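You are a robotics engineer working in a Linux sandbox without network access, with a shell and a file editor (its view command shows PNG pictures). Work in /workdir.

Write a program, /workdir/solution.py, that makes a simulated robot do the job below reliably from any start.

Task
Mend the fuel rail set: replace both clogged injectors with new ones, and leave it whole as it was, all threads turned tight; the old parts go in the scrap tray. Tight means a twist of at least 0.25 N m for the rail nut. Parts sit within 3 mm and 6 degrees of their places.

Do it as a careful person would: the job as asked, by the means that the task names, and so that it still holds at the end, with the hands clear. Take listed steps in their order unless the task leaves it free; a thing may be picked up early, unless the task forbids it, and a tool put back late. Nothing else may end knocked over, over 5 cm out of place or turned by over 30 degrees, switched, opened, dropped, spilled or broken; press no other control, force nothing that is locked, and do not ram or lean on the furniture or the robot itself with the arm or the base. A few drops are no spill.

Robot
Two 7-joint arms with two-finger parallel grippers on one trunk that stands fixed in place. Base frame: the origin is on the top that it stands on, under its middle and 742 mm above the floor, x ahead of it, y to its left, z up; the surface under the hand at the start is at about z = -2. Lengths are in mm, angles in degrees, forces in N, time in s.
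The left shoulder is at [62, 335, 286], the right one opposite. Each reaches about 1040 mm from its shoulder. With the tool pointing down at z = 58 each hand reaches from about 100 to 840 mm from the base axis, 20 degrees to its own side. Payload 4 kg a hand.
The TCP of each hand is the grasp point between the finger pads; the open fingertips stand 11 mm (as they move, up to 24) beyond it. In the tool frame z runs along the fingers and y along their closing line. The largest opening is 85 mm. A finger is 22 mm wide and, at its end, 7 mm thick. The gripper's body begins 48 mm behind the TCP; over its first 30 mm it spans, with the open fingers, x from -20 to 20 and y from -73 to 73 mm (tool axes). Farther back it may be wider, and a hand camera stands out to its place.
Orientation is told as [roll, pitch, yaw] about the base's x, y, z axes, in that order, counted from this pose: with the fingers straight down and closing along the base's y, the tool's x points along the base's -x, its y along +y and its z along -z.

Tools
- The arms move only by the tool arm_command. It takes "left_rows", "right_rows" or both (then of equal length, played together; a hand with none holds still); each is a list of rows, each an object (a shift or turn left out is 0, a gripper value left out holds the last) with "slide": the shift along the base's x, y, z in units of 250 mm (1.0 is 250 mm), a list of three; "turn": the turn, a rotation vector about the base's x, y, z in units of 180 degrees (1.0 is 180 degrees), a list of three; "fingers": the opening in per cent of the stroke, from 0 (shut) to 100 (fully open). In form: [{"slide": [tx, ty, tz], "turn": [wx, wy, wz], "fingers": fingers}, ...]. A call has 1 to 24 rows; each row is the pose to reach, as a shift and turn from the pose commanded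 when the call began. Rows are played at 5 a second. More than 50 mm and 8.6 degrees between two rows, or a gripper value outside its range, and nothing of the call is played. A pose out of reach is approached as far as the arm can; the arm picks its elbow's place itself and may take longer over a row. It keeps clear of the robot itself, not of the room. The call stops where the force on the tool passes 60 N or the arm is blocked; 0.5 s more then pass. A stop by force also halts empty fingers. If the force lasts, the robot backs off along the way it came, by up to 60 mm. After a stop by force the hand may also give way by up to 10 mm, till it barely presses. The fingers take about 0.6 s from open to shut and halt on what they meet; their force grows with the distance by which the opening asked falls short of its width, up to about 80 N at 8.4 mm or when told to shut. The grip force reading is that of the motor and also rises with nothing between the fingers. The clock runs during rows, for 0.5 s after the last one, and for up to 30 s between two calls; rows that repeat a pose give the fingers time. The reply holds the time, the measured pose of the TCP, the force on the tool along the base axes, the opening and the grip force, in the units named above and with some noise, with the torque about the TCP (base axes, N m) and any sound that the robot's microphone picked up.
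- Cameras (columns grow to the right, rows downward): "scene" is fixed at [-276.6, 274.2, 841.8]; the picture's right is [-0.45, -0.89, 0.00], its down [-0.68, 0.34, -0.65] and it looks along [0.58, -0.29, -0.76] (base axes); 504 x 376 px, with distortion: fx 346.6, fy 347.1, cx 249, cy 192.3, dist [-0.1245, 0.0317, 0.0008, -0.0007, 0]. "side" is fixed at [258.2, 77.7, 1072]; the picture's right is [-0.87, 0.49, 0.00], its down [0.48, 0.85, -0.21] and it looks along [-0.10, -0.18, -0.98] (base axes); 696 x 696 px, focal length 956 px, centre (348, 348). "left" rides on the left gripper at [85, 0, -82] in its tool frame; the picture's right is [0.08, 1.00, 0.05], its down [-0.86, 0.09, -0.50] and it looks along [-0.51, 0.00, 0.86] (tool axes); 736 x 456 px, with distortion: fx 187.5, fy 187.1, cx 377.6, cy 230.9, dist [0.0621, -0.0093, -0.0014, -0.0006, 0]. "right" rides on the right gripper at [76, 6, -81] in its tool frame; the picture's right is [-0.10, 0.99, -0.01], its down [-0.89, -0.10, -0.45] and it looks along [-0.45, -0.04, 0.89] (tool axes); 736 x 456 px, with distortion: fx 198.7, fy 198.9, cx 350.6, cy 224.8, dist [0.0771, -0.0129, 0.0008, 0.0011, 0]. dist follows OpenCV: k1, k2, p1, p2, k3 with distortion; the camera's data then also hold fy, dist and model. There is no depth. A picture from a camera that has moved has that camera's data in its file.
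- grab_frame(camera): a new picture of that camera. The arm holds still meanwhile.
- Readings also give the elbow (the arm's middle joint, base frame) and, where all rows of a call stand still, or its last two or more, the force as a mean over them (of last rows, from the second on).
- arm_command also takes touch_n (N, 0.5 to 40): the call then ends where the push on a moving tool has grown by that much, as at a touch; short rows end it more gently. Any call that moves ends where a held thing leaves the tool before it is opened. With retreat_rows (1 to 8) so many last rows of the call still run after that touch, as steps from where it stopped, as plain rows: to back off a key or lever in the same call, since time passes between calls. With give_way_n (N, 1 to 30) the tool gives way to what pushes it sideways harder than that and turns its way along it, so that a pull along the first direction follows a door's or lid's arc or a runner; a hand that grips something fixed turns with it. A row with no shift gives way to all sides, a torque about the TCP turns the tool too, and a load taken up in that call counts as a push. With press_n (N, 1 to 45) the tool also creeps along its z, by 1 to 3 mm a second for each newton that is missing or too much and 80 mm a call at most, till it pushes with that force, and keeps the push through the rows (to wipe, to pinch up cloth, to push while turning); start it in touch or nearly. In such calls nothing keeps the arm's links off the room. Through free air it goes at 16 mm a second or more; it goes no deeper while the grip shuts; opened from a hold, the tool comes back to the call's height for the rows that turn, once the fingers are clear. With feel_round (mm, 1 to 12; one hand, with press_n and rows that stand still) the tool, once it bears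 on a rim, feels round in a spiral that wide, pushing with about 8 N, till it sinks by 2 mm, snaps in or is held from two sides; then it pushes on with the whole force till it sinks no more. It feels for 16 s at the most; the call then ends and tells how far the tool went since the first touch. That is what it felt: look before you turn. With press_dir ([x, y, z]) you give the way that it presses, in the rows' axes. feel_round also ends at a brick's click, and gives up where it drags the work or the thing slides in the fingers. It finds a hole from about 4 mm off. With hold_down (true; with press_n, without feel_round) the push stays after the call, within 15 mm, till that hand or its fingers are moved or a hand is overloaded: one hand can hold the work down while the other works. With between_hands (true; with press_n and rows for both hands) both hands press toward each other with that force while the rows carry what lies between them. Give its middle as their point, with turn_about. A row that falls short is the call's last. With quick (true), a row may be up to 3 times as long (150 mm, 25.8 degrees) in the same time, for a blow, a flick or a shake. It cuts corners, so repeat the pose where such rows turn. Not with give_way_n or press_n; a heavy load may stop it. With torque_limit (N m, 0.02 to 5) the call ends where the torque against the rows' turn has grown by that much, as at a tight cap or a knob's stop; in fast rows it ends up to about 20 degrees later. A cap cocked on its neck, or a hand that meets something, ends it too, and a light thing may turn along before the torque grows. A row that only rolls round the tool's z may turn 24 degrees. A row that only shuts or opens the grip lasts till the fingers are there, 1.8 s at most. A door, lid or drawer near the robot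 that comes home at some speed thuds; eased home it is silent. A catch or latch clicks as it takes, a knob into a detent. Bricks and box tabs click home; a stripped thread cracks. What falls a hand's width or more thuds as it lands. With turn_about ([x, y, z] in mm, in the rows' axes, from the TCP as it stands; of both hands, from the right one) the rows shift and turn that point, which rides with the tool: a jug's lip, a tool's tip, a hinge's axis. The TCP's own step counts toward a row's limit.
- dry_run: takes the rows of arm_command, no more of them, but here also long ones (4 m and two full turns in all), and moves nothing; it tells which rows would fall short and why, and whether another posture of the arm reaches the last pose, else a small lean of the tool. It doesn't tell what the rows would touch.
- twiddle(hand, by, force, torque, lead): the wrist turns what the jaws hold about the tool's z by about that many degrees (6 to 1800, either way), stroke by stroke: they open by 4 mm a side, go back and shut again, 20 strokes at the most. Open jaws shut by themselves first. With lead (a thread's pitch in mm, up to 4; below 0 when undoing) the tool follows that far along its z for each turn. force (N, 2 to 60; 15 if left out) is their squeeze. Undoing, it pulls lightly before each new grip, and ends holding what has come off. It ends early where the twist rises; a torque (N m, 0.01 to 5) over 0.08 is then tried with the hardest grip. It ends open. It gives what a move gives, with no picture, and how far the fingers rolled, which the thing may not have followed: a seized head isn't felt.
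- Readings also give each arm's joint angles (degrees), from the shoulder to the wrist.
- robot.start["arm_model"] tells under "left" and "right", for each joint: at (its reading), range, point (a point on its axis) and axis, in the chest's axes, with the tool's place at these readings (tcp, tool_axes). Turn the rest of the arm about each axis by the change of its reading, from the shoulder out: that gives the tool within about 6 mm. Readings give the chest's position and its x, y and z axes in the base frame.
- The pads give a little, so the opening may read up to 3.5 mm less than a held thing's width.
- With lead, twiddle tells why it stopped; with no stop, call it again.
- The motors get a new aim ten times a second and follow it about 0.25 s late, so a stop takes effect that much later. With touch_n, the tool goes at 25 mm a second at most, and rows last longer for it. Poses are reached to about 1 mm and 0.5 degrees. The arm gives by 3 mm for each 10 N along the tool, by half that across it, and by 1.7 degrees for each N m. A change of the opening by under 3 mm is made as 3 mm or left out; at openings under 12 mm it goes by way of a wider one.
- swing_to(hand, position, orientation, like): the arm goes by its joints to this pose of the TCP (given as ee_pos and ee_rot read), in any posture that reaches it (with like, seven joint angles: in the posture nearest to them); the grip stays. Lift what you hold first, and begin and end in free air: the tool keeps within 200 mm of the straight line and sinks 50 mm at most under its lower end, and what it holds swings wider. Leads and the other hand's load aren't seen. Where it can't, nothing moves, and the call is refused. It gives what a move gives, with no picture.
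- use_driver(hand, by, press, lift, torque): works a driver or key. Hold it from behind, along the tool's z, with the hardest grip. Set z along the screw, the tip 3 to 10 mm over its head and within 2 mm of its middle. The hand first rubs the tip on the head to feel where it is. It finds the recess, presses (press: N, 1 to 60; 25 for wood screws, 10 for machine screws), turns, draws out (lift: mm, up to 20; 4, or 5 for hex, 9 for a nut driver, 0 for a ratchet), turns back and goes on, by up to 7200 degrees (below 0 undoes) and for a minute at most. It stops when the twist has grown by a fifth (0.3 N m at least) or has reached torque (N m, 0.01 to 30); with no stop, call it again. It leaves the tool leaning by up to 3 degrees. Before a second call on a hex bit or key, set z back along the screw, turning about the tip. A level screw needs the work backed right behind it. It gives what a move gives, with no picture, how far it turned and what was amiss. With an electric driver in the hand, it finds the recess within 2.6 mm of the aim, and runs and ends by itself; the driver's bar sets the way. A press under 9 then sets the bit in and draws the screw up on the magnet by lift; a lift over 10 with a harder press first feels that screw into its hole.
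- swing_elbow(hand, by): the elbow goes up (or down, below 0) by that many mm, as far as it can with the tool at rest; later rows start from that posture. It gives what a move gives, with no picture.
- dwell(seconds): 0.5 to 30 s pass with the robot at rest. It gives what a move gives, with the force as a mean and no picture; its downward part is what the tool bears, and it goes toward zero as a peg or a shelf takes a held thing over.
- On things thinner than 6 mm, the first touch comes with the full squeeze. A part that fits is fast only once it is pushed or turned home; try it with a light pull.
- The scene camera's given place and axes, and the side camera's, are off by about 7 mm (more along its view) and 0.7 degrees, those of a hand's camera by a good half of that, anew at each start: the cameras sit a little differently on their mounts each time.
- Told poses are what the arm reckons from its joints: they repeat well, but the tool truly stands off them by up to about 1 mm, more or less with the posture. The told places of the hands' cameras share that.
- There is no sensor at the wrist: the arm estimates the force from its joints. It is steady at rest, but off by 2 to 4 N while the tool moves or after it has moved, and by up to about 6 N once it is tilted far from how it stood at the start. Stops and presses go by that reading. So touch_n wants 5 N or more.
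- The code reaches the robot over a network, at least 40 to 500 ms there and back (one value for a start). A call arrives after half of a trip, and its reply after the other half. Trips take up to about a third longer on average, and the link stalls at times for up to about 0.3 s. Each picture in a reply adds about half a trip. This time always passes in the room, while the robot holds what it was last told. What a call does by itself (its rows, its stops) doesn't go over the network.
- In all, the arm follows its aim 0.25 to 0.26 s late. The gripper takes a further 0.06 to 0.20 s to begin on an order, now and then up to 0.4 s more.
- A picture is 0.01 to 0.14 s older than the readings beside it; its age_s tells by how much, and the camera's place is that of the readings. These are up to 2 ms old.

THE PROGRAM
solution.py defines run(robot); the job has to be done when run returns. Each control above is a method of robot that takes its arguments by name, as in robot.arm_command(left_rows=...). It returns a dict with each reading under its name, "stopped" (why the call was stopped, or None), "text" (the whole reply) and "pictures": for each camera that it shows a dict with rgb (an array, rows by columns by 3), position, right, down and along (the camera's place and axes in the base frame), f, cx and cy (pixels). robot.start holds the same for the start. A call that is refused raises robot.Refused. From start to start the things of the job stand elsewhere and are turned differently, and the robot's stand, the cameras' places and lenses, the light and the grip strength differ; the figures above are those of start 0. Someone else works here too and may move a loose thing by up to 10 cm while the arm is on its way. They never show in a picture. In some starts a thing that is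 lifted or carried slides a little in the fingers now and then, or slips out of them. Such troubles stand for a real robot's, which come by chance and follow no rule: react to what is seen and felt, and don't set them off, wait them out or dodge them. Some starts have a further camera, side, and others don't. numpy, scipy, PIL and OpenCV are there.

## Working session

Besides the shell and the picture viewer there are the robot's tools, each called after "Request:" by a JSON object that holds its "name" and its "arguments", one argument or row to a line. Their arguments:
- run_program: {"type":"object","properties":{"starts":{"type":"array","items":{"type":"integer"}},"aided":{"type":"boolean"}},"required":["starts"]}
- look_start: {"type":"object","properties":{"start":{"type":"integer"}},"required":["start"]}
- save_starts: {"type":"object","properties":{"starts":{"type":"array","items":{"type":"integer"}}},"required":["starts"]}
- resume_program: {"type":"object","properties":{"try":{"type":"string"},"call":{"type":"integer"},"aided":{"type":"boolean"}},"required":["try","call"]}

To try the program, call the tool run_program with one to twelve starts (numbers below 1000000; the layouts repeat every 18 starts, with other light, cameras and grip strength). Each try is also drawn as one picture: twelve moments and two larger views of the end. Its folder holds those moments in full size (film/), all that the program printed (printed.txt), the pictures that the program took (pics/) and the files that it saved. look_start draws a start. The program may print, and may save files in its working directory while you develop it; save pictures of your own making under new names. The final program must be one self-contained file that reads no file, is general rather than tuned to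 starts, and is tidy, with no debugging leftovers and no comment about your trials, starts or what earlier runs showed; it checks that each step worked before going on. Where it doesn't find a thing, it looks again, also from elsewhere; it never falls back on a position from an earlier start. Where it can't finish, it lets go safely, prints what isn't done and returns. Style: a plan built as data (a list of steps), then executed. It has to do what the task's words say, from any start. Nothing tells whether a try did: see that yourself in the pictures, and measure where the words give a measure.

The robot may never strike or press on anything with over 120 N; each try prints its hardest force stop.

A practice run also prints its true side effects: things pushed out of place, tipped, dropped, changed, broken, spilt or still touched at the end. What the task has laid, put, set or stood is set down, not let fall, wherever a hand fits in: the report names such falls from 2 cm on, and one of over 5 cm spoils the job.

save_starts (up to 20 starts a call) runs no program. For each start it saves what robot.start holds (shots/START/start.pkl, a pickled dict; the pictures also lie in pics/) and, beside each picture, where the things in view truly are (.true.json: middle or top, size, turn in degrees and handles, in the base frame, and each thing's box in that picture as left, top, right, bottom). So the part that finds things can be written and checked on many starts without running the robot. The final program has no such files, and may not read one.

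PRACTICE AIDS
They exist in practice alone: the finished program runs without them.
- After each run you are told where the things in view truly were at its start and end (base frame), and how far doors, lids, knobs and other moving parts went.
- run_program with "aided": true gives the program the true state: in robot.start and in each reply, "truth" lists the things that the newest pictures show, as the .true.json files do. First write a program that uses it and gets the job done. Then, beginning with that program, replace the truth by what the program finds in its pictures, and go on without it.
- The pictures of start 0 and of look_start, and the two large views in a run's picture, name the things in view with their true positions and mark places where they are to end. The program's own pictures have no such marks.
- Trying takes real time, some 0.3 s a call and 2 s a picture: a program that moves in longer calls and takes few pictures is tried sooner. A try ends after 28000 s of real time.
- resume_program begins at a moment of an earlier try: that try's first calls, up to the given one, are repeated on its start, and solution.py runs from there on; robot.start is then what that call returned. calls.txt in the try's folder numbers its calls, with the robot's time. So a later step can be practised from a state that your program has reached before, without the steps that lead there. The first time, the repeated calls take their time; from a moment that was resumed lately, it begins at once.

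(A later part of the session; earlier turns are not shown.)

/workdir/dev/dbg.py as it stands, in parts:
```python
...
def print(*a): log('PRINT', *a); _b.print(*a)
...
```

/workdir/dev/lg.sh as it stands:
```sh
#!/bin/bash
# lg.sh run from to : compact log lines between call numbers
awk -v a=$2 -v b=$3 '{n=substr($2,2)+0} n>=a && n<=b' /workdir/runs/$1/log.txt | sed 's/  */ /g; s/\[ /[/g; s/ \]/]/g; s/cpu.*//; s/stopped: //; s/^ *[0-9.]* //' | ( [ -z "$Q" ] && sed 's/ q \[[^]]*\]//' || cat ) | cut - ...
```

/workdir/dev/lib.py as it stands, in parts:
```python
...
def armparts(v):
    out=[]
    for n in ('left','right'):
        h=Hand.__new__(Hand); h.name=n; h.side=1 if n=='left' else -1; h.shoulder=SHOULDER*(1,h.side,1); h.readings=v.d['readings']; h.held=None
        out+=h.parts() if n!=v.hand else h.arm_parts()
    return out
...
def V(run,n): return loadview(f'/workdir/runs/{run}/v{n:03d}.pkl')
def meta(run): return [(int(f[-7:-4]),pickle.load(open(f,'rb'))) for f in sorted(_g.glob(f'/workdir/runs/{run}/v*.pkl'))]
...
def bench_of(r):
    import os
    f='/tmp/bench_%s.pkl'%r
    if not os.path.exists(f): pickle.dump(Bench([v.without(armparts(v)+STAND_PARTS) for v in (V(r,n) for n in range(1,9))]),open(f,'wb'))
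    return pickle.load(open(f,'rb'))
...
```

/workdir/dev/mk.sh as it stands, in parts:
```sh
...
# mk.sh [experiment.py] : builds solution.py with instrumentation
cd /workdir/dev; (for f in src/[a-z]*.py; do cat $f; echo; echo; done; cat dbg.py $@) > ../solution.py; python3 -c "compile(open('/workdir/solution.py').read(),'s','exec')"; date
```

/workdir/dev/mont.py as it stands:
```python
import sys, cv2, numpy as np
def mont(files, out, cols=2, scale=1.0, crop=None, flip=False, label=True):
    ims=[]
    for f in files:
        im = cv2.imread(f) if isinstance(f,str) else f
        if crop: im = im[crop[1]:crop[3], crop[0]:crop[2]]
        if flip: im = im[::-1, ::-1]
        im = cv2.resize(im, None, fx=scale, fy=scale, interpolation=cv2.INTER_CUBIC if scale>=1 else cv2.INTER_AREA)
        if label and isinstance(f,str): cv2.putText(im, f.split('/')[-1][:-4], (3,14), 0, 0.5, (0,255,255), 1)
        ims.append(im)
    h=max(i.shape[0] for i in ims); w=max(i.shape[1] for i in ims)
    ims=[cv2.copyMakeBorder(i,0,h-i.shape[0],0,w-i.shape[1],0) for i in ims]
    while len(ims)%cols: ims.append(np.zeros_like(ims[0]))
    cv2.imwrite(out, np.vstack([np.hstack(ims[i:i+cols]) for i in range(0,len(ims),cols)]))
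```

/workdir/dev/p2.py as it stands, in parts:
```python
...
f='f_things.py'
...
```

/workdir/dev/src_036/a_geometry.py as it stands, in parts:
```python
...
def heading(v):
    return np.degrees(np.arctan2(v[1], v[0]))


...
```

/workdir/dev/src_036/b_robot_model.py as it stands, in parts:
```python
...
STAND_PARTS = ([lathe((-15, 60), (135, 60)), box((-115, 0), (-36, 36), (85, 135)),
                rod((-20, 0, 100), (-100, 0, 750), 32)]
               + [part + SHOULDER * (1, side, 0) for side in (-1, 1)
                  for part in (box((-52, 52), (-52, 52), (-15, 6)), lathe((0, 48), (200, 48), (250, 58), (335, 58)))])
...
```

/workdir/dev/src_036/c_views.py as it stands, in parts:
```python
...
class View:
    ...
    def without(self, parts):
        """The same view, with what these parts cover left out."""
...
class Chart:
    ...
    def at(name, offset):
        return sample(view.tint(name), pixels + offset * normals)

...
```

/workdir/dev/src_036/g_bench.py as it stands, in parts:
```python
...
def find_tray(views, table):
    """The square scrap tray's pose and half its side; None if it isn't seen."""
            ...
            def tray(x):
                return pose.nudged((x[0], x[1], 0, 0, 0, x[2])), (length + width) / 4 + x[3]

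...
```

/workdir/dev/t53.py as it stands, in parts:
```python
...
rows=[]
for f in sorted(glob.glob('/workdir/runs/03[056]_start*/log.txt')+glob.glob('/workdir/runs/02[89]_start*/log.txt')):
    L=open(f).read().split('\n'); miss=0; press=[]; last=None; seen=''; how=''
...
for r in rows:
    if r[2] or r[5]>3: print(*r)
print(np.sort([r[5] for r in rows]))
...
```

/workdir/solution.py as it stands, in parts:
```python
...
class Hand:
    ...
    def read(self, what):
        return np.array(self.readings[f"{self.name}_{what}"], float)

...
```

Request:
{"name": "run_program", "arguments": {
  "starts": [139,157,175,193]
}}

```text
start 139: the program ran to its end; ended at 1395 s after 711 calls; force stops 0; side effects: none; picture: runs/037_start139/film.png
truly, at the start (base frame, mm): fuel rail middle [272.0, 64.0, 115.0], turned -93.0 degrees; port injector middle [272.0, 169.0, 71.0], turned -93.0 degrees; port injector middle [323.0, 132.0, 28.0], turned 129.0 degrees; port injector middle [265.0, 30.0, 71.0], turned -93.0 degrees; port injector middle [365.0, 239.0, 6.0], turned 141.0 degrees; rail nut middle [280.0, 217.0, 133.0], turned -170.0 degrees; rail nut middle [264.0, -88.0, 131.0], turned -93.0 degrees; clogged injector middle [269.0, 99.0, 71.0], turned -93.0 degrees; clogged injector middle [262.0, -40.0, 71.0], turned -93.0 degrees; scrap tray inside top [236.0, -234.0, 1.0], turned 88.0 degrees; leaflet middle [540.0, 55.0, 127.0], turned -102.0 degrees; scrap tray middle [236.0, -234.0, 16.0], turned -92.0 degrees
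truly, at the end (base frame, mm): fuel rail middle [271.0, 65.0, 115.0], turned -93.0 degrees; port injector middle [272.0, 169.0, 71.0], turned -93.0 degrees; port injector middle [269.0, 99.0, 71.0], turned -93.0 degrees; port injector middle [265.0, 30.0, 71.0], turned -93.0 degrees; port injector middle [262.0, -40.0, 71.0], turned -92.0 degrees; rail nut middle [280.0, 217.0, 131.0], turned 52.0 degrees; rail nut middle [264.0, -88.0, 131.0], turned -33.0 degrees; clogged injector middle [233.0, -208.0, 10.0], turned 88.0 degrees; clogged injector middle [233.0, -252.0, 10.0], turned -125.0 degrees; scrap tray inside top [237.0, -236.0, 1.0], turned 88.0 degrees
Trouble in the step 'take off the first rail nut': the nut slipped out of the left hand.
Trouble in the step 'scrap the first clogged injector': the injector slipped out of the left hand.
Trouble in the step 'scrap the first clogged injector': the injector slipped out of the left hand.
A rail nut has taken a twist of 0.52 N m.
A rail nut has taken a twist of 0.69 N m.
The fuel rail set is mended.

start 157: the program ran to its end; ended at 1488 s after 667 calls; force stops 0; side effects: none; picture: runs/037_start157/film.png
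truly, at the start (base frame, mm): fuel rail middle [272.0, 64.0, 115.0], turned -93.0 degrees; port injector middle [272.0, 169.0, 71.0], turned -93.0 degrees; port injector middle [323.0, 132.0, 28.0], turned 129.0 degrees; port injector middle [265.0, 30.0, 71.0], turned -93.0 degrees; port injector middle [363.0, 240.0, 6.0], turned 140.0 degrees; rail nut middle [280.0, 217.0, 133.0], turned -170.0 degrees; rail nut middle [264.0, -88.0, 131.0], turned -93.0 degrees; clogged injector middle [269.0, 99.0, 71.0], turned -93.0 degrees; clogged injector middle [262.0, -40.0, 71.0], turned -93.0 degrees; scrap tray inside top [236.0, -234.0, 1.0], turned 88.0 degrees; leaflet middle [540.0, 55.0, 127.0], turned -102.0 degrees; scrap tray middle [236.0, -234.0, 16.0], turned -92.0 degrees
truly, at the end (base frame, mm): fuel rail middle [272.0, 65.0, 115.0], turned -93.0 degrees; port injector middle [272.0, 169.0, 71.0], turned -93.0 degrees; port injector middle [269.0, 99.0, 71.0], turned -94.0 degrees; port injector middle [265.0, 30.0, 71.0], turned -93.0 degrees; port injector middle [262.0, -40.0, 71.0], turned -92.0 degrees; rail nut middle [280.0, 217.0, 131.0], turned 72.0 degrees; rail nut middle [264.0, -88.0, 131.0], turned 150.0 degrees; clogged injector middle [222.0, -186.0, 10.0], turned 115.0 degrees; clogged injector middle [230.0, -247.0, 10.0], turned -120.0 degrees; scrap tray inside top [236.0, -233.0, 1.0], turned 88.0 degrees
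Trouble in the step 'fit the second new injector': the injector slipped out of the left hand.
Trouble in the step 'screw the first rail nut on tight': the nut is no longer where it was.
A rail nut has taken a twist of 0.62 N m.
Trouble in the step 'screw the second rail nut on tight': the nut slipped out of the right hand.
A rail nut has taken a twist of 0.63 N m.
The fuel rail set is mended.

start 175: the program ran to its end; ended at 1440 s after 615 calls; force stops 0; side effects: none; picture: runs/037_start175/film.png
truly, at the start (base frame, mm): fuel rail middle [272.0, 64.0, 115.0], turned -93.0 degrees; port injector middle [272.0, 169.0, 71.0], turned -93.0 degrees; port injector middle [323.0, 132.0, 28.0], turned 129.0 degrees; port injector middle [265.0, 30.0, 71.0], turned -93.0 degrees; port injector middle [366.0, 238.0, 7.0], turned -40.0 degrees; rail nut middle [280.0, 217.0, 133.0], turned -170.0 degrees; rail nut middle [264.0, -88.0, 131.0], turned -93.0 degrees; clogged injector middle [269.0, 99.0, 71.0], turned -93.0 degrees; clogged injector middle [262.0, -40.0, 71.0], turned -93.0 degrees; scrap tray inside top [236.0, -234.0, 1.0], turned 88.0 degrees; leaflet middle [540.0, 55.0, 127.0], turned -102.0 degrees; scrap tray middle [236.0, -234.0, 16.0], turned -92.0 degrees
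truly, at the end (base frame, mm): fuel rail middle [272.0, 64.0, 115.0], turned -93.0 degrees; port injector middle [272.0, 169.0, 71.0], turned -93.0 degrees; port injector middle [269.0, 99.0, 71.0], turned -92.0 degrees; port injector middle [265.0, 30.0, 71.0], turned -93.0 degrees; port injector middle [262.0, -40.0, 71.0], turned -95.0 degrees; rail nut middle [280.0, 217.0, 131.0], turned 72.0 degrees; rail nut middle [264.0, -88.0, 131.0], turned 99.0 degrees; clogged injector middle [224.0, -224.0, 10.0], turned 89.0 degrees; clogged injector middle [266.0, -247.0, 10.0], turned 153.0 degrees; scrap tray inside top [236.0, -234.0, 1.0], turned 88.0 degrees
A rail nut has taken a twist of 0.74 N m.
A rail nut has taken a twist of 0.55 N m.
The fuel rail set is mended.

start 193: the program ran to its end; ended at 1638 s after 761 calls; force stops 0; side effects: none; picture: runs/037_start193/film.png
truly, at the start (base frame, mm): fuel rail middle [272.0, 64.0, 115.0], turned -93.0 degrees; port injector middle [272.0, 169.0, 71.0], turned -93.0 degrees; port injector middle [323.0, 132.0, 28.0], turned 129.0 degrees; port injector middle [265.0, 30.0, 71.0], turned -93.0 degrees; port injector middle [362.0, 241.0, 6.0], turned 139.0 degrees; rail nut middle [280.0, 217.0, 133.0], turned -170.0 degrees; rail nut middle [264.0, -88.0, 131.0], turned -93.0 degrees; clogged injector middle [269.0, 99.0, 71.0], turned -93.0 degrees; clogged injector middle [262.0, -40.0, 71.0], turned -93.0 degrees; scrap tray inside top [236.0, -234.0, 1.0], turned 88.0 degrees; leaflet middle [540.0, 55.0, 127.0], turned -102.0 degrees; scrap tray middle [236.0, -234.0, 16.0], turned -92.0 degrees
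truly, at the end (base frame, mm): fuel rail middle [271.0, 64.0, 115.0], turned -93.0 degrees; port injector middle [272.0, 169.0, 71.0], turned -93.0 degrees; port injector middle [269.0, 99.0, 71.0], turned -92.0 degrees; port injector middle [265.0, 30.0, 71.0], turned -93.0 degrees; port injector middle [262.0, -40.0, 71.0], turned -90.0 degrees; rail nut middle [280.0, 217.0, 131.0], turned 79.0 degrees; rail nut middle [264.0, -88.0, 131.0], turned 51.0 degrees; clogged injector middle [217.0, -264.0, 10.0], turned 158.0 degrees; clogged injector middle [259.0, -291.0, 10.0], turned 129.0 degrees; scrap tray inside top [241.0, -263.0, 1.0], turned 94.0 degrees
Trouble in the step 'take off the second rail nut': the nut slipped out of the right hand.
Trouble in the step 'fit the second new injector': the injector slipped out of the right hand.
A rail nut has taken a twist of 0.46 N m.
A rail nut has taken a twist of 0.44 N m.
The fuel rail set is mended.
```

```bash
cd /workdir/dev && sed -i "s#glob.glob('/workdir/runs/03\[056\]_start\*/log.txt')+glob.glob('/workdir/runs/02\[89\]_start\*/log.txt')#glob.glob('/workdir/runs/037_start*/log.txt')#; s/if r\[2\] or r\[5\]>3: print/if 1: print/" t53.py && python3 t53.py; cat > t55.py <<'E'
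from lib import *
r='037_start193'
b=bench_of(r); print('survey',b.tray.at,heading(b.tray.axes[:,0]))
for n,d in meta(r):
    if 'scrap' in (d['tag'] or '') and 'look_at' in d['who']:
        v=V(r,n); v=v.without(armparts(v)+STAND_PARTS); f=find_tray([v],b.table)
        print(n,d['call'],d['tag'],f and (f[0].at.round(),round(heading(f[0].axes[:,0])),round(f[1])))
E
python3 t55.py; grep -n "STEP\|PRINT" ../runs/037_start193/log.txt | cut -c1-140
```

```text
9 insertions; misses 0
pick 4 0
hand 4 0
again 1 0
037_start139 pick 0.0 0 7 [ 0.1 -0.9 -1.1] 0.9055385138137498 
037_start139 hand 0 6 [-0.9  0.  -1.4] 0.8999999999999773 
037_start157 pick 0.0 0 0 [0. 0. 0.] 0 
037_start157 hand 0 0 [0. 0. 0.] 0 
037_start175 pick 0.0 0 12 [-0.2 -0.1 -1.5] 2.9068883707497313 
037_start175 hand 0 8 [-0.9 -0.3 -1.6] 0.9486832980505452 
037_start193 pick 0.0 0 9 [-0.8  0.1 -1.8] 2.109502310972892 
037_start193 hand 0 8 [ 0.4 -0.2 -2.1] 2.343074902771994 
037_start193 again 0 8 [-0.4  0.3 -1.7] 2.353720459187961 
[0.  0.  0.9 0.9 0.9 2.1 2.3 2.4 2.9]
[0.0, 0.0, 0.0, 0.0]
survey [ 235.03 -234.47   -2.2 ] 88.42186290312996
29 218 scrap the first clogged injector (array([ 242., -263.,   -2.]), 4, 69)
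30 228 scrap the first clogged injector (array([ 242., -262.,   -2.]), 94, 68)
33 241 scrap the second clogged injector (array([ 242., -263.,   -2.]), 4, 68)
34 252 scrap the second clogged injector (array([ 242., -262.,   -2.]), 4, 68)
1:   0.0 #0 STEP find the set, the tray and the new injectors
26:  69.0 #28 STEP take off the first rail nut
85: 214.3 #86 STEP take off the second rail nut
149: 370.3 #150 PRINT Trouble in the step 'take off the second rail nut': the nut slipped out of the right hand.
152: 373.2 #152 STEP take off the second rail nut
186: 442.0 #186 STEP take off the rail
205: 475.8 #204 STEP scrap the first clogged injector
228: 519.3 #228 STEP scrap the second clogged injector
251: 565.1 #252 STEP fit the first new injector
296: 638.5 #296 STEP fit the second new injector
349: 729.1 #342 PRINT Trouble in the step 'fit the second new injector': the injector slipped out of the right hand.
352: 732.2 #344 STEP fit the second new injector
465: 911.1 #451 STEP put the rail back
501: 966.9 #485 STEP screw the first rail nut on tight
636:1276.6 #615 PRINT A rail nut has taken a twist of 0.46 N m.
637:1276.6 #615 STEP screw the second rail nut on tight
783:1629.0 #758 PRINT A rail nut has taken a twist of 0.44 N m.
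784:1629.0 #758 STEP bring the hands clear
787:1638.0 #761 PRINT The fuel rail set is mended.
```

```bash
cd /workdir/dev && cat > t55.py <<'E'
from lib import *
r='037_start193'
b=bench_of(r); print('survey',b.tray.at,heading(b.tray.axes[:,0]))
for n,d in meta(r):
    if n<30:
        v=V(r,n); v=v.without(armparts(v)+STAND_PARTS); f=find_tray([v],b.table)
        if f: print(n,d['call'],d['hand'],d['tag'],f and (f[0].at.round(),round(heading(f[0].axes[:,0])),round(f[1])))
E
python3 t55.py; W=130 ./lg.sh 037_start193 146 218 | grep -v view | cut -c1-125
```

```text
survey [ 235.03 -234.47   -2.2 ] 88.42186290312996
1 15 left find the set, the tray and the new injectors (array([ 235., -234.,   -2.]), 178, 68)
2 15 left find the set, the tray and the new injectors (array([ 235., -231.,   -2.]), 178, 68)
3 15 left find the set, the tray and the new injectors (array([ 235., -235.,   -2.]), -2, 69)
5 28 right find the set, the tray and the new injectors (array([ 232., -234.,   -2.]), 88, 69)
6 28 right find the set, the tray and the new injectors (array([ 238., -236.,   -2.]), 178, 69)
7 28 right find the set, the tray and the new injectors (array([ 233., -234.,   -2.]), -2, 68)
8 28 right find the set, the tray and the new injectors (array([ 238., -239.,   -2.]), 178, 68)
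14 92 right take off the second rail nut (array([ 238., -230.,   -2.]), 178, 68)
15 95 right take off the second rail nut (array([ 235., -233.,   -2.]), 178, 68)
16 98 right take off the second rail nut (array([ 229., -227.,   -2.]), -2, 61)
17 145 right take off the second rail nut (array([ 235., -233.,   -2.]), 178, 68)
18 159 left take off the second rail nut (array([ 241., -261.,   -2.]), 4, 68)
20 166 left take off the second rail nut (array([ 243., -261.,   -2.]), 4, 67)
21 170 left take off the second rail nut (array([ 242., -262.,   -2.]), 4, 68)
29 218 left scrap the first clogged injector (array([ 242., -263.,   -2.]), 4, 69)
#146 R shift<lift<unscrew [264.6 -87.5 182.6] [0. -0.1 0.] g 23.5 F [1 -1 1] T -0.19
#147 R follow<move<travel [264.1 -87.5 197.7] [0. -0.1 0.] g 23.5 F [-1 1 2] T -0.18
#148 R ease_posture<travel<travel [264.2 -87.4 197.7] [0. -0.1 0.1] g 23.5 F [0 0 2] T -0.1 right hand out of reach, approach
#150 R follow<travel<travel [176. 69.1 114.3] [-0.3 0. 0.1] g 0.0 F [-1 0 2] T 0.0 heard: thud stopped in row 7 (right hand):
#150 PRINT Trouble in the step 'take off the second rail nut': the nut slipped out of the right hand.
#151 R set_gap<draw_back<carry_out [175.8 69.2 114.1] [-0.3 0. 0.1] g 5.9 F [-1 -1 2] T 0.03
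#152 R shift<draw_back<carry_out [176.5 69.8 144.8] [-0.3 0. 0.] g 5.9 F [-2 1 1] T -0.15
#152 STEP take off the second rail nut
#154 R follow<travel<travel [459.2 -289. 306.7] [-0.1 -0.2 -150.9] g 5.9 F [-2 0 2] T -0.12
#155 R follow<travel<travel [369.6 -540.3 379.9] [-0.1 -0.1 120.] g 5.9 F [-1 0 1] T -0.09
#156 L set_gap<travel<travel [369.5 539.8 380.] [-0.3 0. -119.7] g 85.1 F [0 0 0] T -0.06
#158 L follow<travel<travel [176.2 69.1 218.2] [0.1 -0.1 -150.1] g 85.1 F [-1 0 0] T -0.09
#161 L follow<travel<travel [176. 69.3 218.] [-0.1 0.2 60.1] g 85.1 F [0 1 0] T -0.15
#162 L follow<travel<travel [175.9 69.3 218.] [-0.1 0.2 60.1] g 85.1 F [0 1 0] T -0.17
#163 SEE nut find match 0.50 [181.5 -129. -2.5] yaw 0.0 tilt 0.0 
#165 L follow<travel<travel [180.9 -129.4 118.] [0.1 0. 60.2] g 85.1 F [0 1 -1] T -0.12
#168 L follow<travel<travel [182. -128.9 116.7] [0. -0.1 179.6] g 85.1 F [0 0 0] T 0.14
#169 L follow<travel<travel [182. -128.9 117.2] [0.1 -0.1 179.6] g 85.1 F [0 0 0] T 0.15
#170 SEE nut find match 0.98 [182.6 -124.8 3.2] yaw 0.0 tilt 0.0 
#171 L set_gap<travel<travel [182. -128.8 117.1] [0.1 -0.1 179.6] g 35.6 F [0 0 0] T 0.15
#173 L follow<travel<travel [182.2 -124.7 62.9] [-0.1 0. 80.1] g 35.6 F [0 1 0] T -0.01
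#174 SEE nut fit match 0.89 [182.7 -124.9 3.4] yaw 0.0 tilt 0.0 
#174 SEE nut fit match 0.84 [182.9 -126.2 5.7] yaw 0.0 tilt 0.0 
#175 L follow<move<settle [182.6 -125.1 42.7] [-0.1 0. 80.1] g 35.6 F [0 1 -1] T -0.08
#176 L shift<feel<close_on [182.8 -124.6 22.8] [-0.1 0. 80.2] g 35.6 F [0 0 1] T 0.06
#177 L set_gap<close_on<pick_up [182.9 -124.7 23.1] [-0.2 0. 80.2] g 24.1 F [1 0 1] T 0.07
#178 SEE nut fit_in_hand [182.9 -124.9 4.] yaw 0.2 tilt 0.2 grip [0.1 0. 26.3] chg [-0. 0. -0.8] [-0. 0. 0.] 
#179 L shift<lift<pick_up [183.3 -125. 53.3] [-0.2 0. 80.2] g 24.1 F [0 1 -2] T -0.13
#181 L follow<travel<travel [144.7 -74.4 45.1] [0.3 0.3 80.1] g 24.1 F [0 1 0] T -0.03
#182 SEE nut fit_in_hand [144.6 -74.6 26.2] yaw 0.1 tilt 0.4 grip [0.1 0. 26.2] chg [-0. 0. -1.] [-0. 0. -0.] 
#183 L shift<feel<park [144.4 -74.5 23.2] [0.3 0.2 80.1] g 24.1 F [0 2 0] T -0.01 stopped in row 15 (left hand): the force on
#184 L shift<feel<park [144.4 -74.6 23.1] [0.3 0.2 80.1] g 24.1 F [0 1 0] T -0.01 stopped in row 4 (left hand): the force on 
#185 L set_gap<let_go<park [144.4 -74.6 23.1] [0.3 0.3 80.1] g 36.7 F [0 1 0] T 0.0
#186 L follow<move<let_go [144.4 -74.3 58.4] [0.2 0.3 80.1] g 36.7 F [0 0 0] T -0.2
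#186 STEP take off the rail
#187 L follow<move<travel [145.2 -74.8 73.] [0.3 0.3 80.1] g 36.7 F [0 1 0] T -0.1
#188 L set_gap<travel<travel [145.1 -74.7 72.9] [0.3 0.2 80.1] g 33.6 F [0 1 0] T -0.09
#190 L follow<travel<travel [271.8 64.7 170.5] [-0.1 0. 86.6] g 33.6 F [-1 0 -1] T -0.09
#191 L follow<move<settle [272. 64.4 145.6] [-0.1 0. 87.1] g 33.6 F [0 0 0] T 0.15
#192 L shift<feel<close_on [272.4 64.1 125.4] [-0.1 0. 87.] g 33.6 F [-1 1 0] T -0.04
#193 L set_gap<close_on<take_off_rail [272.3 64.2 125.4] [0. 0. 87.6] g 21.3 F [-1 0 0] T 0.0
#194 SEE rail fit_in_hand [272.3 64.3 115.1] yaw -92.4 tilt 0.0 grip [-0.1 0. 32.5] chg [-0. 0. 0.1] [-0. 0. 0.] 
#195 L shift<lift<take_off_rail [272.5 64. 155.4] [-0.1 0. 87.6] g 21.3 F [0 2 -4] T -0.19
#196 L follow<move<travel [272.2 64.2 185.6] [-0.1 0. 87.6] g 21.3 F [1 1 -4] T -0.13
#198 L follow<travel<travel [419.6 500. 65.] [0.1 0.1 162.] g 21.3 F [0 1 -3] T -0.04
#199 L follow<travel<travel [419.8 499.7 50.7] [0.1 0.1 162.] g 21.3 F [0 0 -3] T 0.05
#200 SEE rail fit_in_hand [419.7 499.7 40.3] yaw -18.0 tilt 0.1 grip [-0.1 0. 32.6] chg [-0. 0. 0.3] [-0. 0. 0.] 
#201 L shift<feel<park [421.2 500.3 29.] [0.1 0.1 162.] g 21.3 F [0 -1 -3] T -0.01 stopped in row 14 (left hand): the force o
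#202 L shift<feel<park [420.5 499.7 29.2] [0.1 0.2 162.] g 21.3 F [0 0 -3] T 0.01 stopped in row 4 (left hand): the force on 
#203 L set_gap<let_go<park [420.8 500. 29.4] [0.1 0.1 162.] g 33.6 F [0 0 -1] T 0.05
#204 L follow<move<let_go [420. 500.4 64.6] [0.1 0.1 162.] g 33.6 F [0 0 -1] T -0.1
#204 STEP scrap the first clogged injector
#205 L follow<move<travel [419.7 500.1 93.9] [0.1 0.1 162.] g 33.6 F [0 0 -1] T -0.12
#206 L set_gap<travel<travel [419.8 500. 93.7] [-0.2 -0.3 162.] g 24.9 F [0 0 -1] T -0.16
#208 L follow<travel<travel [273.9 99. 163.6] [0.2 0. 87.] g 24.9 F [0 1 -1] T -0.06
#210 L follow<move<settle [274.3 98.9 138.5] [0.3 0. 87.] g 24.9 F [1 1 1] T -0.01
#211 L shift<feel<close_on [273.7 99.3 118.4] [0.3 0. 87.] g 24.9 F [1 -1 1] T 0.03
#212 L set_gap<close_on<pull_injector [273.6 99.3 118.5] [0.3 0. 87.] g 12.9 F [0 -1 1] T 0.0
#213 SEE injector fit_in_hand [268.6 99.8 69.6] yaw -97.5 tilt 0.4 grip [-0. -0. 79.9] chg [-0.2 -0. 1.7] [-0. -0.2 4.5] 
#214 L shift<lift<pull_injector [274.6 99.3 148.4] [0.2 0.2 87.] g 12.9 F [-1 0 -1] T -0.12 heard: pop
#215 L follow<move<travel [274.4 99.2 163.4] [0.1 0.1 87.] g 12.9 F [0 0 -1] T -0.1
#217 L follow<travel<travel [234.9 -234.3 147.8] [0. 0.4 89.9] g 12.9 F [1 -1 -1] T 0.02
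```

```bash
cd /workdir/dev && cat > final.sh <<'E'
#!/bin/bash
cd /workdir/dev; python3 - <<'P'
import glob,ast,re,collections
s='\n\n\n'.join(open(f).read().strip('\n') for f in sorted(glob.glob('src/[a-z]*.py')))+'\n'
open('/workdir/solution.py','w').write(s)
t=ast.parse(s); words=collections.Counter(re.findall(r'[A-Za-z_]\w*',re.sub(r'""".*?"""|#[^\n]*','',s,flags=re.S)))
names={n.name for n in ast.walk(t) if isinstance(n,(ast.FunctionDef,ast.ClassDef))}|{n.id for n in ast.walk(t) if isinstance(n,ast.Name) and isinstance(n.ctx,ast.Store)}|{n.attr for n in ast.walk(t) if isinstance(n,ast.Attribute) and isinstance(n.ctx,ast.Store)}|{(a.asname or a.name) for n in ast.walk(t) if isinstance(n,(ast.Import,ast.ImportFrom)) for a in n.names}
print('used once:',[n for n in names if words[n]<2])
for f in ast.walk(t):
    if isinstance(f,ast.FunctionDef):
        loads={n.id for n in ast.walk(f) if isinstance(n,ast.Name) and isinstance(n.ctx,ast.Load)}
        un=[a.arg for a in f.args.args if a.arg not in loads and a.arg!='self']+[n.id for n in ast.walk(f) if isinstance(n,ast.Name) and isinstance(n.ctx,ast.Store) and n.id not in loads and n.id!='_']
        if un: print('unused in',f.name,un)
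print('lines',s.count('\n'),'longest',max(map(len,s.split('\n'))))
P
grep -n -i "open(\|pickle\|truth\|debug\|trial\|start [0-9]\|imwrite\|sleep\|print(" ../solution.py; grep -n "#" ../solution.py | cut -c1-150; md5sum ../solution.py
E
chmod +x final.sh && ./final.sh; cat src/c_views.py | head -280
```

```text
used once: ['__call__', 'run', '__matmul__']
unused in fit_on_edge ['row', 'row']
unused in fits ['reach', 'table']
unused in fits ['table']
lines 2296 longest 120
2113:            print("A clogged injector has fallen into the tray, where no hand fits round it.")
2246:    print(f"A rail nut has taken a twist of {nut.twist:.2f} N m.")
2280:            print(f"Trouble in the step '{title}': {trouble}.")
2291:            print("Not done: " + "; ".join(title for title, *_ in PLAN[number:-1] or [step]) + ".")
2294:        print("Not done: the pads slip on a rail nut before it is surely tight.")
2296:        print("The fuel rail set is mended.")
18:# ---------------------------------------------------------------- geometry
174:# ---------------------------------------------------------------- the robot's shape
246:# ---------------------------------------------------------------- pictures
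248:# A tint is the least of some linear mixes of r, g and b; a pixel has it where it passes a share of its brightness.
523:# ---------------------------------------------------------------- the parts' shapes
525:# The manifold's frame: on the table between the studs, x along the row, y toward the plenum.
536:# The rail, from the middle of its cups' rims.
544:# A nut, from the boss on its underside. Its faces are told by their rims and holes,
545:# and by rings that lie in the hole, on the face, inside the rim and outside it.
552:# Points on a nut's side as seen from its x, and points just beside it.
558:# An injector, from the tip of its nozzle, with the connector toward -y.
567:# The spares holder, from the table under its middle.
572:# The leaflet's stand, from the middle of its front edge; x runs from -1 to 1 over its width.
577:# ---------------------------------------------------------------- the hands
966:# ---------------------------------------------------------------- the loose things
1339:# ---------------------------------------------------------------- the bench
1586:# ---------------------------------------------------------------- looking, taking and putting down
1935:# ---------------------------------------------------------------- the steps
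b1af541f66065c40008a0d0d5d63d343  ../solution.py
# ---------------------------------------------------------------- pictures

# A tint is the least of some linear mixes of r, g and b; a pixel has it where it passes a share of its brightness.
TINTS = {"green": ([(-0.75, 1, -0.25)], 0.5), "blue": ([(-0.7, -0.3, 1)], 0.5), "red": ([(1, -0.8, -0.2)], 0.9),
         "brown": ([(0, 1.3, -1.3), (1, -1, 0), (-0.7, 2, 0)], 0.2),
         "dark": ([(-1 / 3, -1 / 3, -1 / 3)], 0.0), "light": ([(1 / 3, 1 / 3, 1 / 3)], 0.0)}


def sample(image, pixels):
    """The image's values at these pixels, zero outside it."""
    return map_coordinates(image, [pixels[..., 1], pixels[..., 0]], order=1, output=np.float32)


def paint(canvas, pixels, value=1):
    """Fills the convex hull of the pixels."""
    if len(pixels) > 2:
        cv2.fillConvexPoly(canvas, cv2.convexHull(np.round(pixels * 8).astype(np.int32)), value, shift=3)
    return canvas


def camera_of(picture):
    return Pose(np.array(picture["position"], float),
                Rotation.from_matrix(np.column_stack([picture[k] for k in ("right", "down", "along")])).as_matrix())


class View:
    """A white-balanced picture with its camera. `clear` is 1 where it counts, `empty` where it shows no known thing."""

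    def __init__(self, picture, camera):
        self.camera = camera
        self.focal = np.array([picture["f"], picture.get("fy", picture["f"])])
        self.centre = np.array([picture["cx"], picture["cy"]])
        self.dist = np.array(picture.get("dist", np.zeros(5)), float)
        rgb = np.asarray(picture["rgb"], np.float32)
        some = rgb[::4, ::4].reshape(-1, 3) + 1
        some = some[some.mean(1) > np.percentile(some.mean(1), 30)]
        some = some / some.mean(1, keepdims=True)
        greyish = some[np.ptp(some, axis=1) <= np.percentile(np.ptp(some, axis=1), 60)]
        self.rgb = rgb / np.median(greyish, axis=0)
        self.clear = self.empty = np.ones(rgb.shape[:2], np.uint8)
        self.tints, self.masks = {}, {}

    def project(self, points):
        """The pixels of points; those far outside the lens's field are put well outside the picture."""
        c = self.camera.local(points)
        depth = np.maximum(c[..., 2], np.hypot(c[..., 0], c[..., 1]) / 12 + 1e-9)
        x, y = c[..., 0] / depth, c[..., 1] / depth
        k1, k2, p1, p2, k3 = self.dist
        r = x * x + y * y
        s = np.minimum(r, 5.0)
        gain = 1 + s * (k1 + s * (k2 + s * k3))
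        bent = [x * gain + 2 * p1 * x * y + p2 * (r + 2 * x * x), y * gain + p1 * (r + 2 * y * y) + 2 * p2 * x * y]
        return np.stack(bent, -1) * self.focal + self.centre

    def rays(self, pixels):
        flat = ((np.asarray(pixels, float) - self.centre) / self.focal).reshape(-1, 1, 2)
        flat = cv2.undistortPoints(flat, np.eye(3), self.dist)[:, 0]
        rays = unit(np.column_stack([flat, np.ones(len(flat))])) @ self.camera.axes.T
        return rays.reshape(np.shape(pixels)[:-1] + (3,))

    def hit(self, pixels, height):
        """Where the pixels' rays meet a level plane."""
        rays = self.rays(pixels)
        return self.camera.at + rays * ((height - self.camera.at[2]) / np.minimum(rays[..., 2:], -1e-3))

    def shows(self, points):
        return sample(self.clear, self.project(np.atleast_2d(points))) > 0.99

    def without(self, parts):
        """The same view, with what these parts cover left out."""
        covered = np.zeros_like(self.clear)
        for part in parts:
            points = wireframe([part], 40) if np.ptp(part, axis=0).max() > 150 else part
            paint(covered, self.project(points[unit(self.camera.local(points))[:, 2] > 0.2]))
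        view = copy.copy(self)
        view.clear = self.clear * (cv2.dilate(covered, np.ones((3, 3), np.uint8)) == 0)
        return view

    def seen_from(self, frame):
        """The same view, with its camera given in another frame."""
        view = copy.copy(self)
        view.camera = frame.inverse() @ self.camera
        return view

    def tint(self, name):
        if name not in self.tints:
            self.tints[name] = cv2.GaussianBlur((self.rgb @ np.float32(TINTS[name][0]).T).min(2), (0, 0), 0.6)
        return self.tints[name]

    def mask(self, name):
        if name not in self.masks:
            self.masks[name] = self.tint(name) > 4 + TINTS[name][1] * self.tint("light")
        return self.masks[name] & self.clear


class Chart:
    """A grid of points on a level plane, on which several views can be compared."""

    def __init__(self, xs, ys, height, step):
        self.step = step
        grids = np.meshgrid(np.arange(*xs, step), np.arange(*ys, step), [height], indexing="ij")
        self.points = np.stack(grids, -1)[:, :, 0]

    @classmethod
    def around(cls, point, reach, step):
        return cls((point[0] - reach, point[0] + reach), (point[1] - reach, point[1] + reach), point[2], step)

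    def votes(self, views, mask_of):
        """For each point, the share of the views showing it whose mask holds there."""
        hits, seen = 0.0, 0.0
        for view in views:
            pixels = view.project(self.points)
            hits, seen = hits + sample(mask_of(view), pixels), seen + sample(view.clear, pixels)
        return hits / np.maximum(seen, 1)

    def patches(self, mask, least, most=np.inf):
        """The points of each connected patch with an area (mm2) between the bounds, the largest first."""
        _, labels, stats, _ = cv2.connectedComponentsWithStats(mask.astype(np.uint8))
        areas = stats[:, cv2.CC_STAT_AREA] * self.step ** 2
        return [self.points[labels == k] for k in np.argsort(-areas) if k and least <= areas[k] <= most]


def crossing(sightings):
    """The point nearest to the rays of sightings (view, point); if they leave it open, at the first one's height."""
    weights, target = 0.002 * np.outer(Z, Z), 0.002 * sightings[0][1][2] * Z
    for view, point in sightings:
        ray = unit(point - view.camera.at)
        across = np.eye(3) - np.outer(ray, ray)
        weights, target = weights + across, target + across @ point
    return np.linalg.solve(weights, target)


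def contrast(views, places, pale, dark):
    """For each place, how much lighter (as a logarithm) the views show it at the pale offsets than at the dark ones."""
    total, count = 0.0, 0.5
    for view in views:
        light, means, weight = np.log(view.tint("light") + 10) * view.clear, [], 1.0
        for offsets in (pale, dark):
            pixels = view.project(places[:, None] + offsets)
            seen = sample(view.clear, pixels).mean(1)
            means.append(sample(light, pixels).mean(1) / np.maximum(seen, 1e-3))
            weight = weight * seen
        total, count = total + weight * (means[0] - means[1]), count + weight
    return total / count


def rectangle(points):
    """The smallest level rectangle round points: its pose, with x along its longer side, and its size."""
    centre, size, yaw = cv2.minAreaRect(np.float32(points[:, :2]))
    return upright((*centre, points[0, 2]), yaw + 90 * (size[1] > size[0])), sorted(size, reverse=True)


def hidden(points, eye, cover):
    """Which points a convex part hides from an eye."""
    faces = ConvexHull(cover).equations
    at_eye, at_points = faces[:, :3] @ eye + faces[:, 3], points @ faces[:, :3].T + faces[:, 3]
    crossings = at_eye / (at_eye - at_points + 1e-12)
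    enters = np.where(at_eye > at_points, crossings, 0).max(1)
    leaves = np.where(at_eye > at_points, np.inf, crossings).min(1)
    return (enters < leaves) & (enters < 1 - 1 / norm(points - eye))


def outline(view, parts, covers=()):
    """Points along the outline of convex parts: weights over their vertices, and outward normals.

    Stretches within another part, or behind one of the covers, are left out.
    """
    def polygon(vertices):
        pixels = view.project(vertices)
        order = cv2.convexHull(pixels.astype(np.float32), returnPoints=False)[:, 0]
        sides = pixels[np.roll(order, -1)] - pixels[order]
        normals = unit(sides[:, ::-1] * (1, -1))
        return order, norm(sides), normals, (normals * pixels[order]).sum(1)

    vertices = np.vstack(parts)
    polygons = [polygon(part) for part in parts]
    weights, normals, owners, first = [], [], [], 0
    for k, (order, lengths, outward, _) in enumerate(polygons):
        ends = np.cumsum(lengths)
        along = np.linspace(0, ends[-1], int(np.clip(ends[-1] / 1.5, 16, 240)), endpoint=False) + 1e-6
        side = np.minimum(np.searchsorted(ends, along), len(order) - 1)
        rest = (ends[side] - along) / np.maximum(lengths[side], 1e-9)
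        weight = np.zeros((len(along), len(vertices)))
        weight[np.arange(len(along)), first + order[side]] = rest
        weight[np.arange(len(along)), first + np.roll(order, -1)[side]] += 1 - rest
        weights.append(weight)
        normals.append(outward[side])
        owners.append(np.full(len(along), k))
        first += len(parts[k])
    weights, normals, owners = np.vstack(weights), np.vstack(normals), np.concatenate(owners)
    points = weights @ vertices
    pixels = view.project(points)
    keep = (sample(view.clear, pixels + normals) > 0.99) & (sample(view.clear, pixels - normals) > 0.99)
    for k, (_, _, outward, offsets) in enumerate(polygons):
        keep &= (owners == k) | (((pixels + normals) @ outward.T - offsets).max(1) > 0.7)
    for cover in covers:
        keep &= ~hidden(points, view.camera.at, cover)
    return weights[keep], normals[keep]


def falls(view, tint, pixels, normals):
    """By how much a tint falls along the normals; "any" takes any change of colour, "line" a dark line."""
    def at(name, offset):
        return sample(view.tint(name), pixels + offset * normals)

    if tint == "line":
        return np.minimum(at("light", -1.8), at("light", 1.8)) - at("light", 0)
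    if tint == "any":
        return np.sqrt(sum((at(name, -0.8) - at(name, 0.8)) ** 2 for name in ("light", "blue", "red")))
    return at(tint, -0.8) - at(tint, 0.8)


def find_edges(view, tint, pixels, normals, reach):
    """Where the tint falls most steeply along each normal, within reach pixels, and by how much."""
    steps = np.arange(-reach, reach + 0.01, 0.25)
    fall = falls(view, tint, pixels[:, None] + normals[:, None] * steps[:, None], normals[:, None])
    peak = (fall * (1 - 0.3 * (steps / reach) ** 2)).argmax(1)
    strength = fall[np.arange(len(peak)), peak]
    weight = np.clip(fall - 0.6 * strength[:, None], 1e-9, None) * (abs(steps - steps[peak][:, None]) < 1.6)
    return pixels + normals * ((weight * steps).sum(1) / weight.sum(1))[:, None], strength


def align(views, shape, spreads, reaches=(6, 4, 3, 2.5, 2.5)):
    """Fits a shape's outlines to the edges in the views.

    shape(x) lists (tint, parts, covers); each x is expected within its spread of zero.
    Returns x and, for each outline, the share of it that then lies on an edge.
    """
    spreads = np.array(spreads, float)
    x = np.zeros(len(spreads))
    shares = np.zeros(len(shape(x)))
    for reach in reaches:
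        shapes = [shape(x)] + [shape(x + step) for step in np.diag(spreads * 1e-3)]
        slopes, misses, strengths, owners = [], [], [], []
        for (k, (tint, parts, covers)), view in itertools.product(enumerate(shapes[0]), views):
            weights, normals = outline(view, parts, covers)
            if len(weights) < 4:
                continue
            pixels = view.project(weights @ np.array([np.vstack(version[k][1]) for version in shapes]))
            edges, strength = find_edges(view, tint, pixels[0], normals, reach)
            slopes.append(((pixels[1:] - pixels[0]) * normals).sum(2).T * 1e3)
            misses.append(((edges - pixels[0]) * normals).sum(1))
            strengths.append(np.clip(strength / max(np.percentile(strength, 60), 8.0), 0, 1))
            owners += [k] * len(weights)
        if not slopes:
            break
        slopes, misses, strengths = np.vstack(slopes), np.concatenate(misses), np.concatenate(strengths)
        change = np.zeros(len(x))
        for slack in np.geomspace(reach / 2, reach / 6, 5):
            weighted = slopes.T * strengths ** 2 / (1 + ((misses - slopes @ change) / slack) ** 2)
            change = np.linalg.solve(weighted @ slopes + np.eye(len(x)), weighted @ misses - x / spreads)
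        x = x + change * spreads
        on_edge = (abs(misses - slopes @ change) < 1.0) & (strengths > 0.35)
        shares = np.bincount(owners, on_edge, len(shares)) / np.maximum(np.bincount(owners, None, len(shares)), 1)
    return x, shares


def overlap(views, tint, parts, covers=()):
    """How well the parts cover the patch of a tint where they are, from 0 to 1."""
    middle, both, either = np.vstack(parts).mean(0), 0, 1
    for view in views:
        pixels = view.project(np.vstack(parts))
        span = 1.4 * np.ptp(pixels, axis=0).max()
        corner = (pixels.min(0) + pixels.max(0) - span) / 2
        grid = corner + np.dstack(np.meshgrid(np.arange(96), np.arange(96))) * span / 96
        drawn = np.zeros((96, 96), np.uint8)
        for part in parts:
            paint(drawn, (view.project(part) - corner) * 96 / span)
        for cover in covers:
            if norm(cover.mean(0) - view.camera.at) < norm(middle - view.camera.at):
                paint(drawn, (view.project(cover) - corner) * 96 / span, 2)
        counted = (drawn < 2) & (sample(view.clear, grid) > 0.99)
        seen = sample(view.mask(tint), grid)[counted] > 0.5
        both, either = both + np.sum(seen & (drawn[counted] > 0)), either + np.sum(seen | (drawn[counted] > 0))
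    return both / either
```

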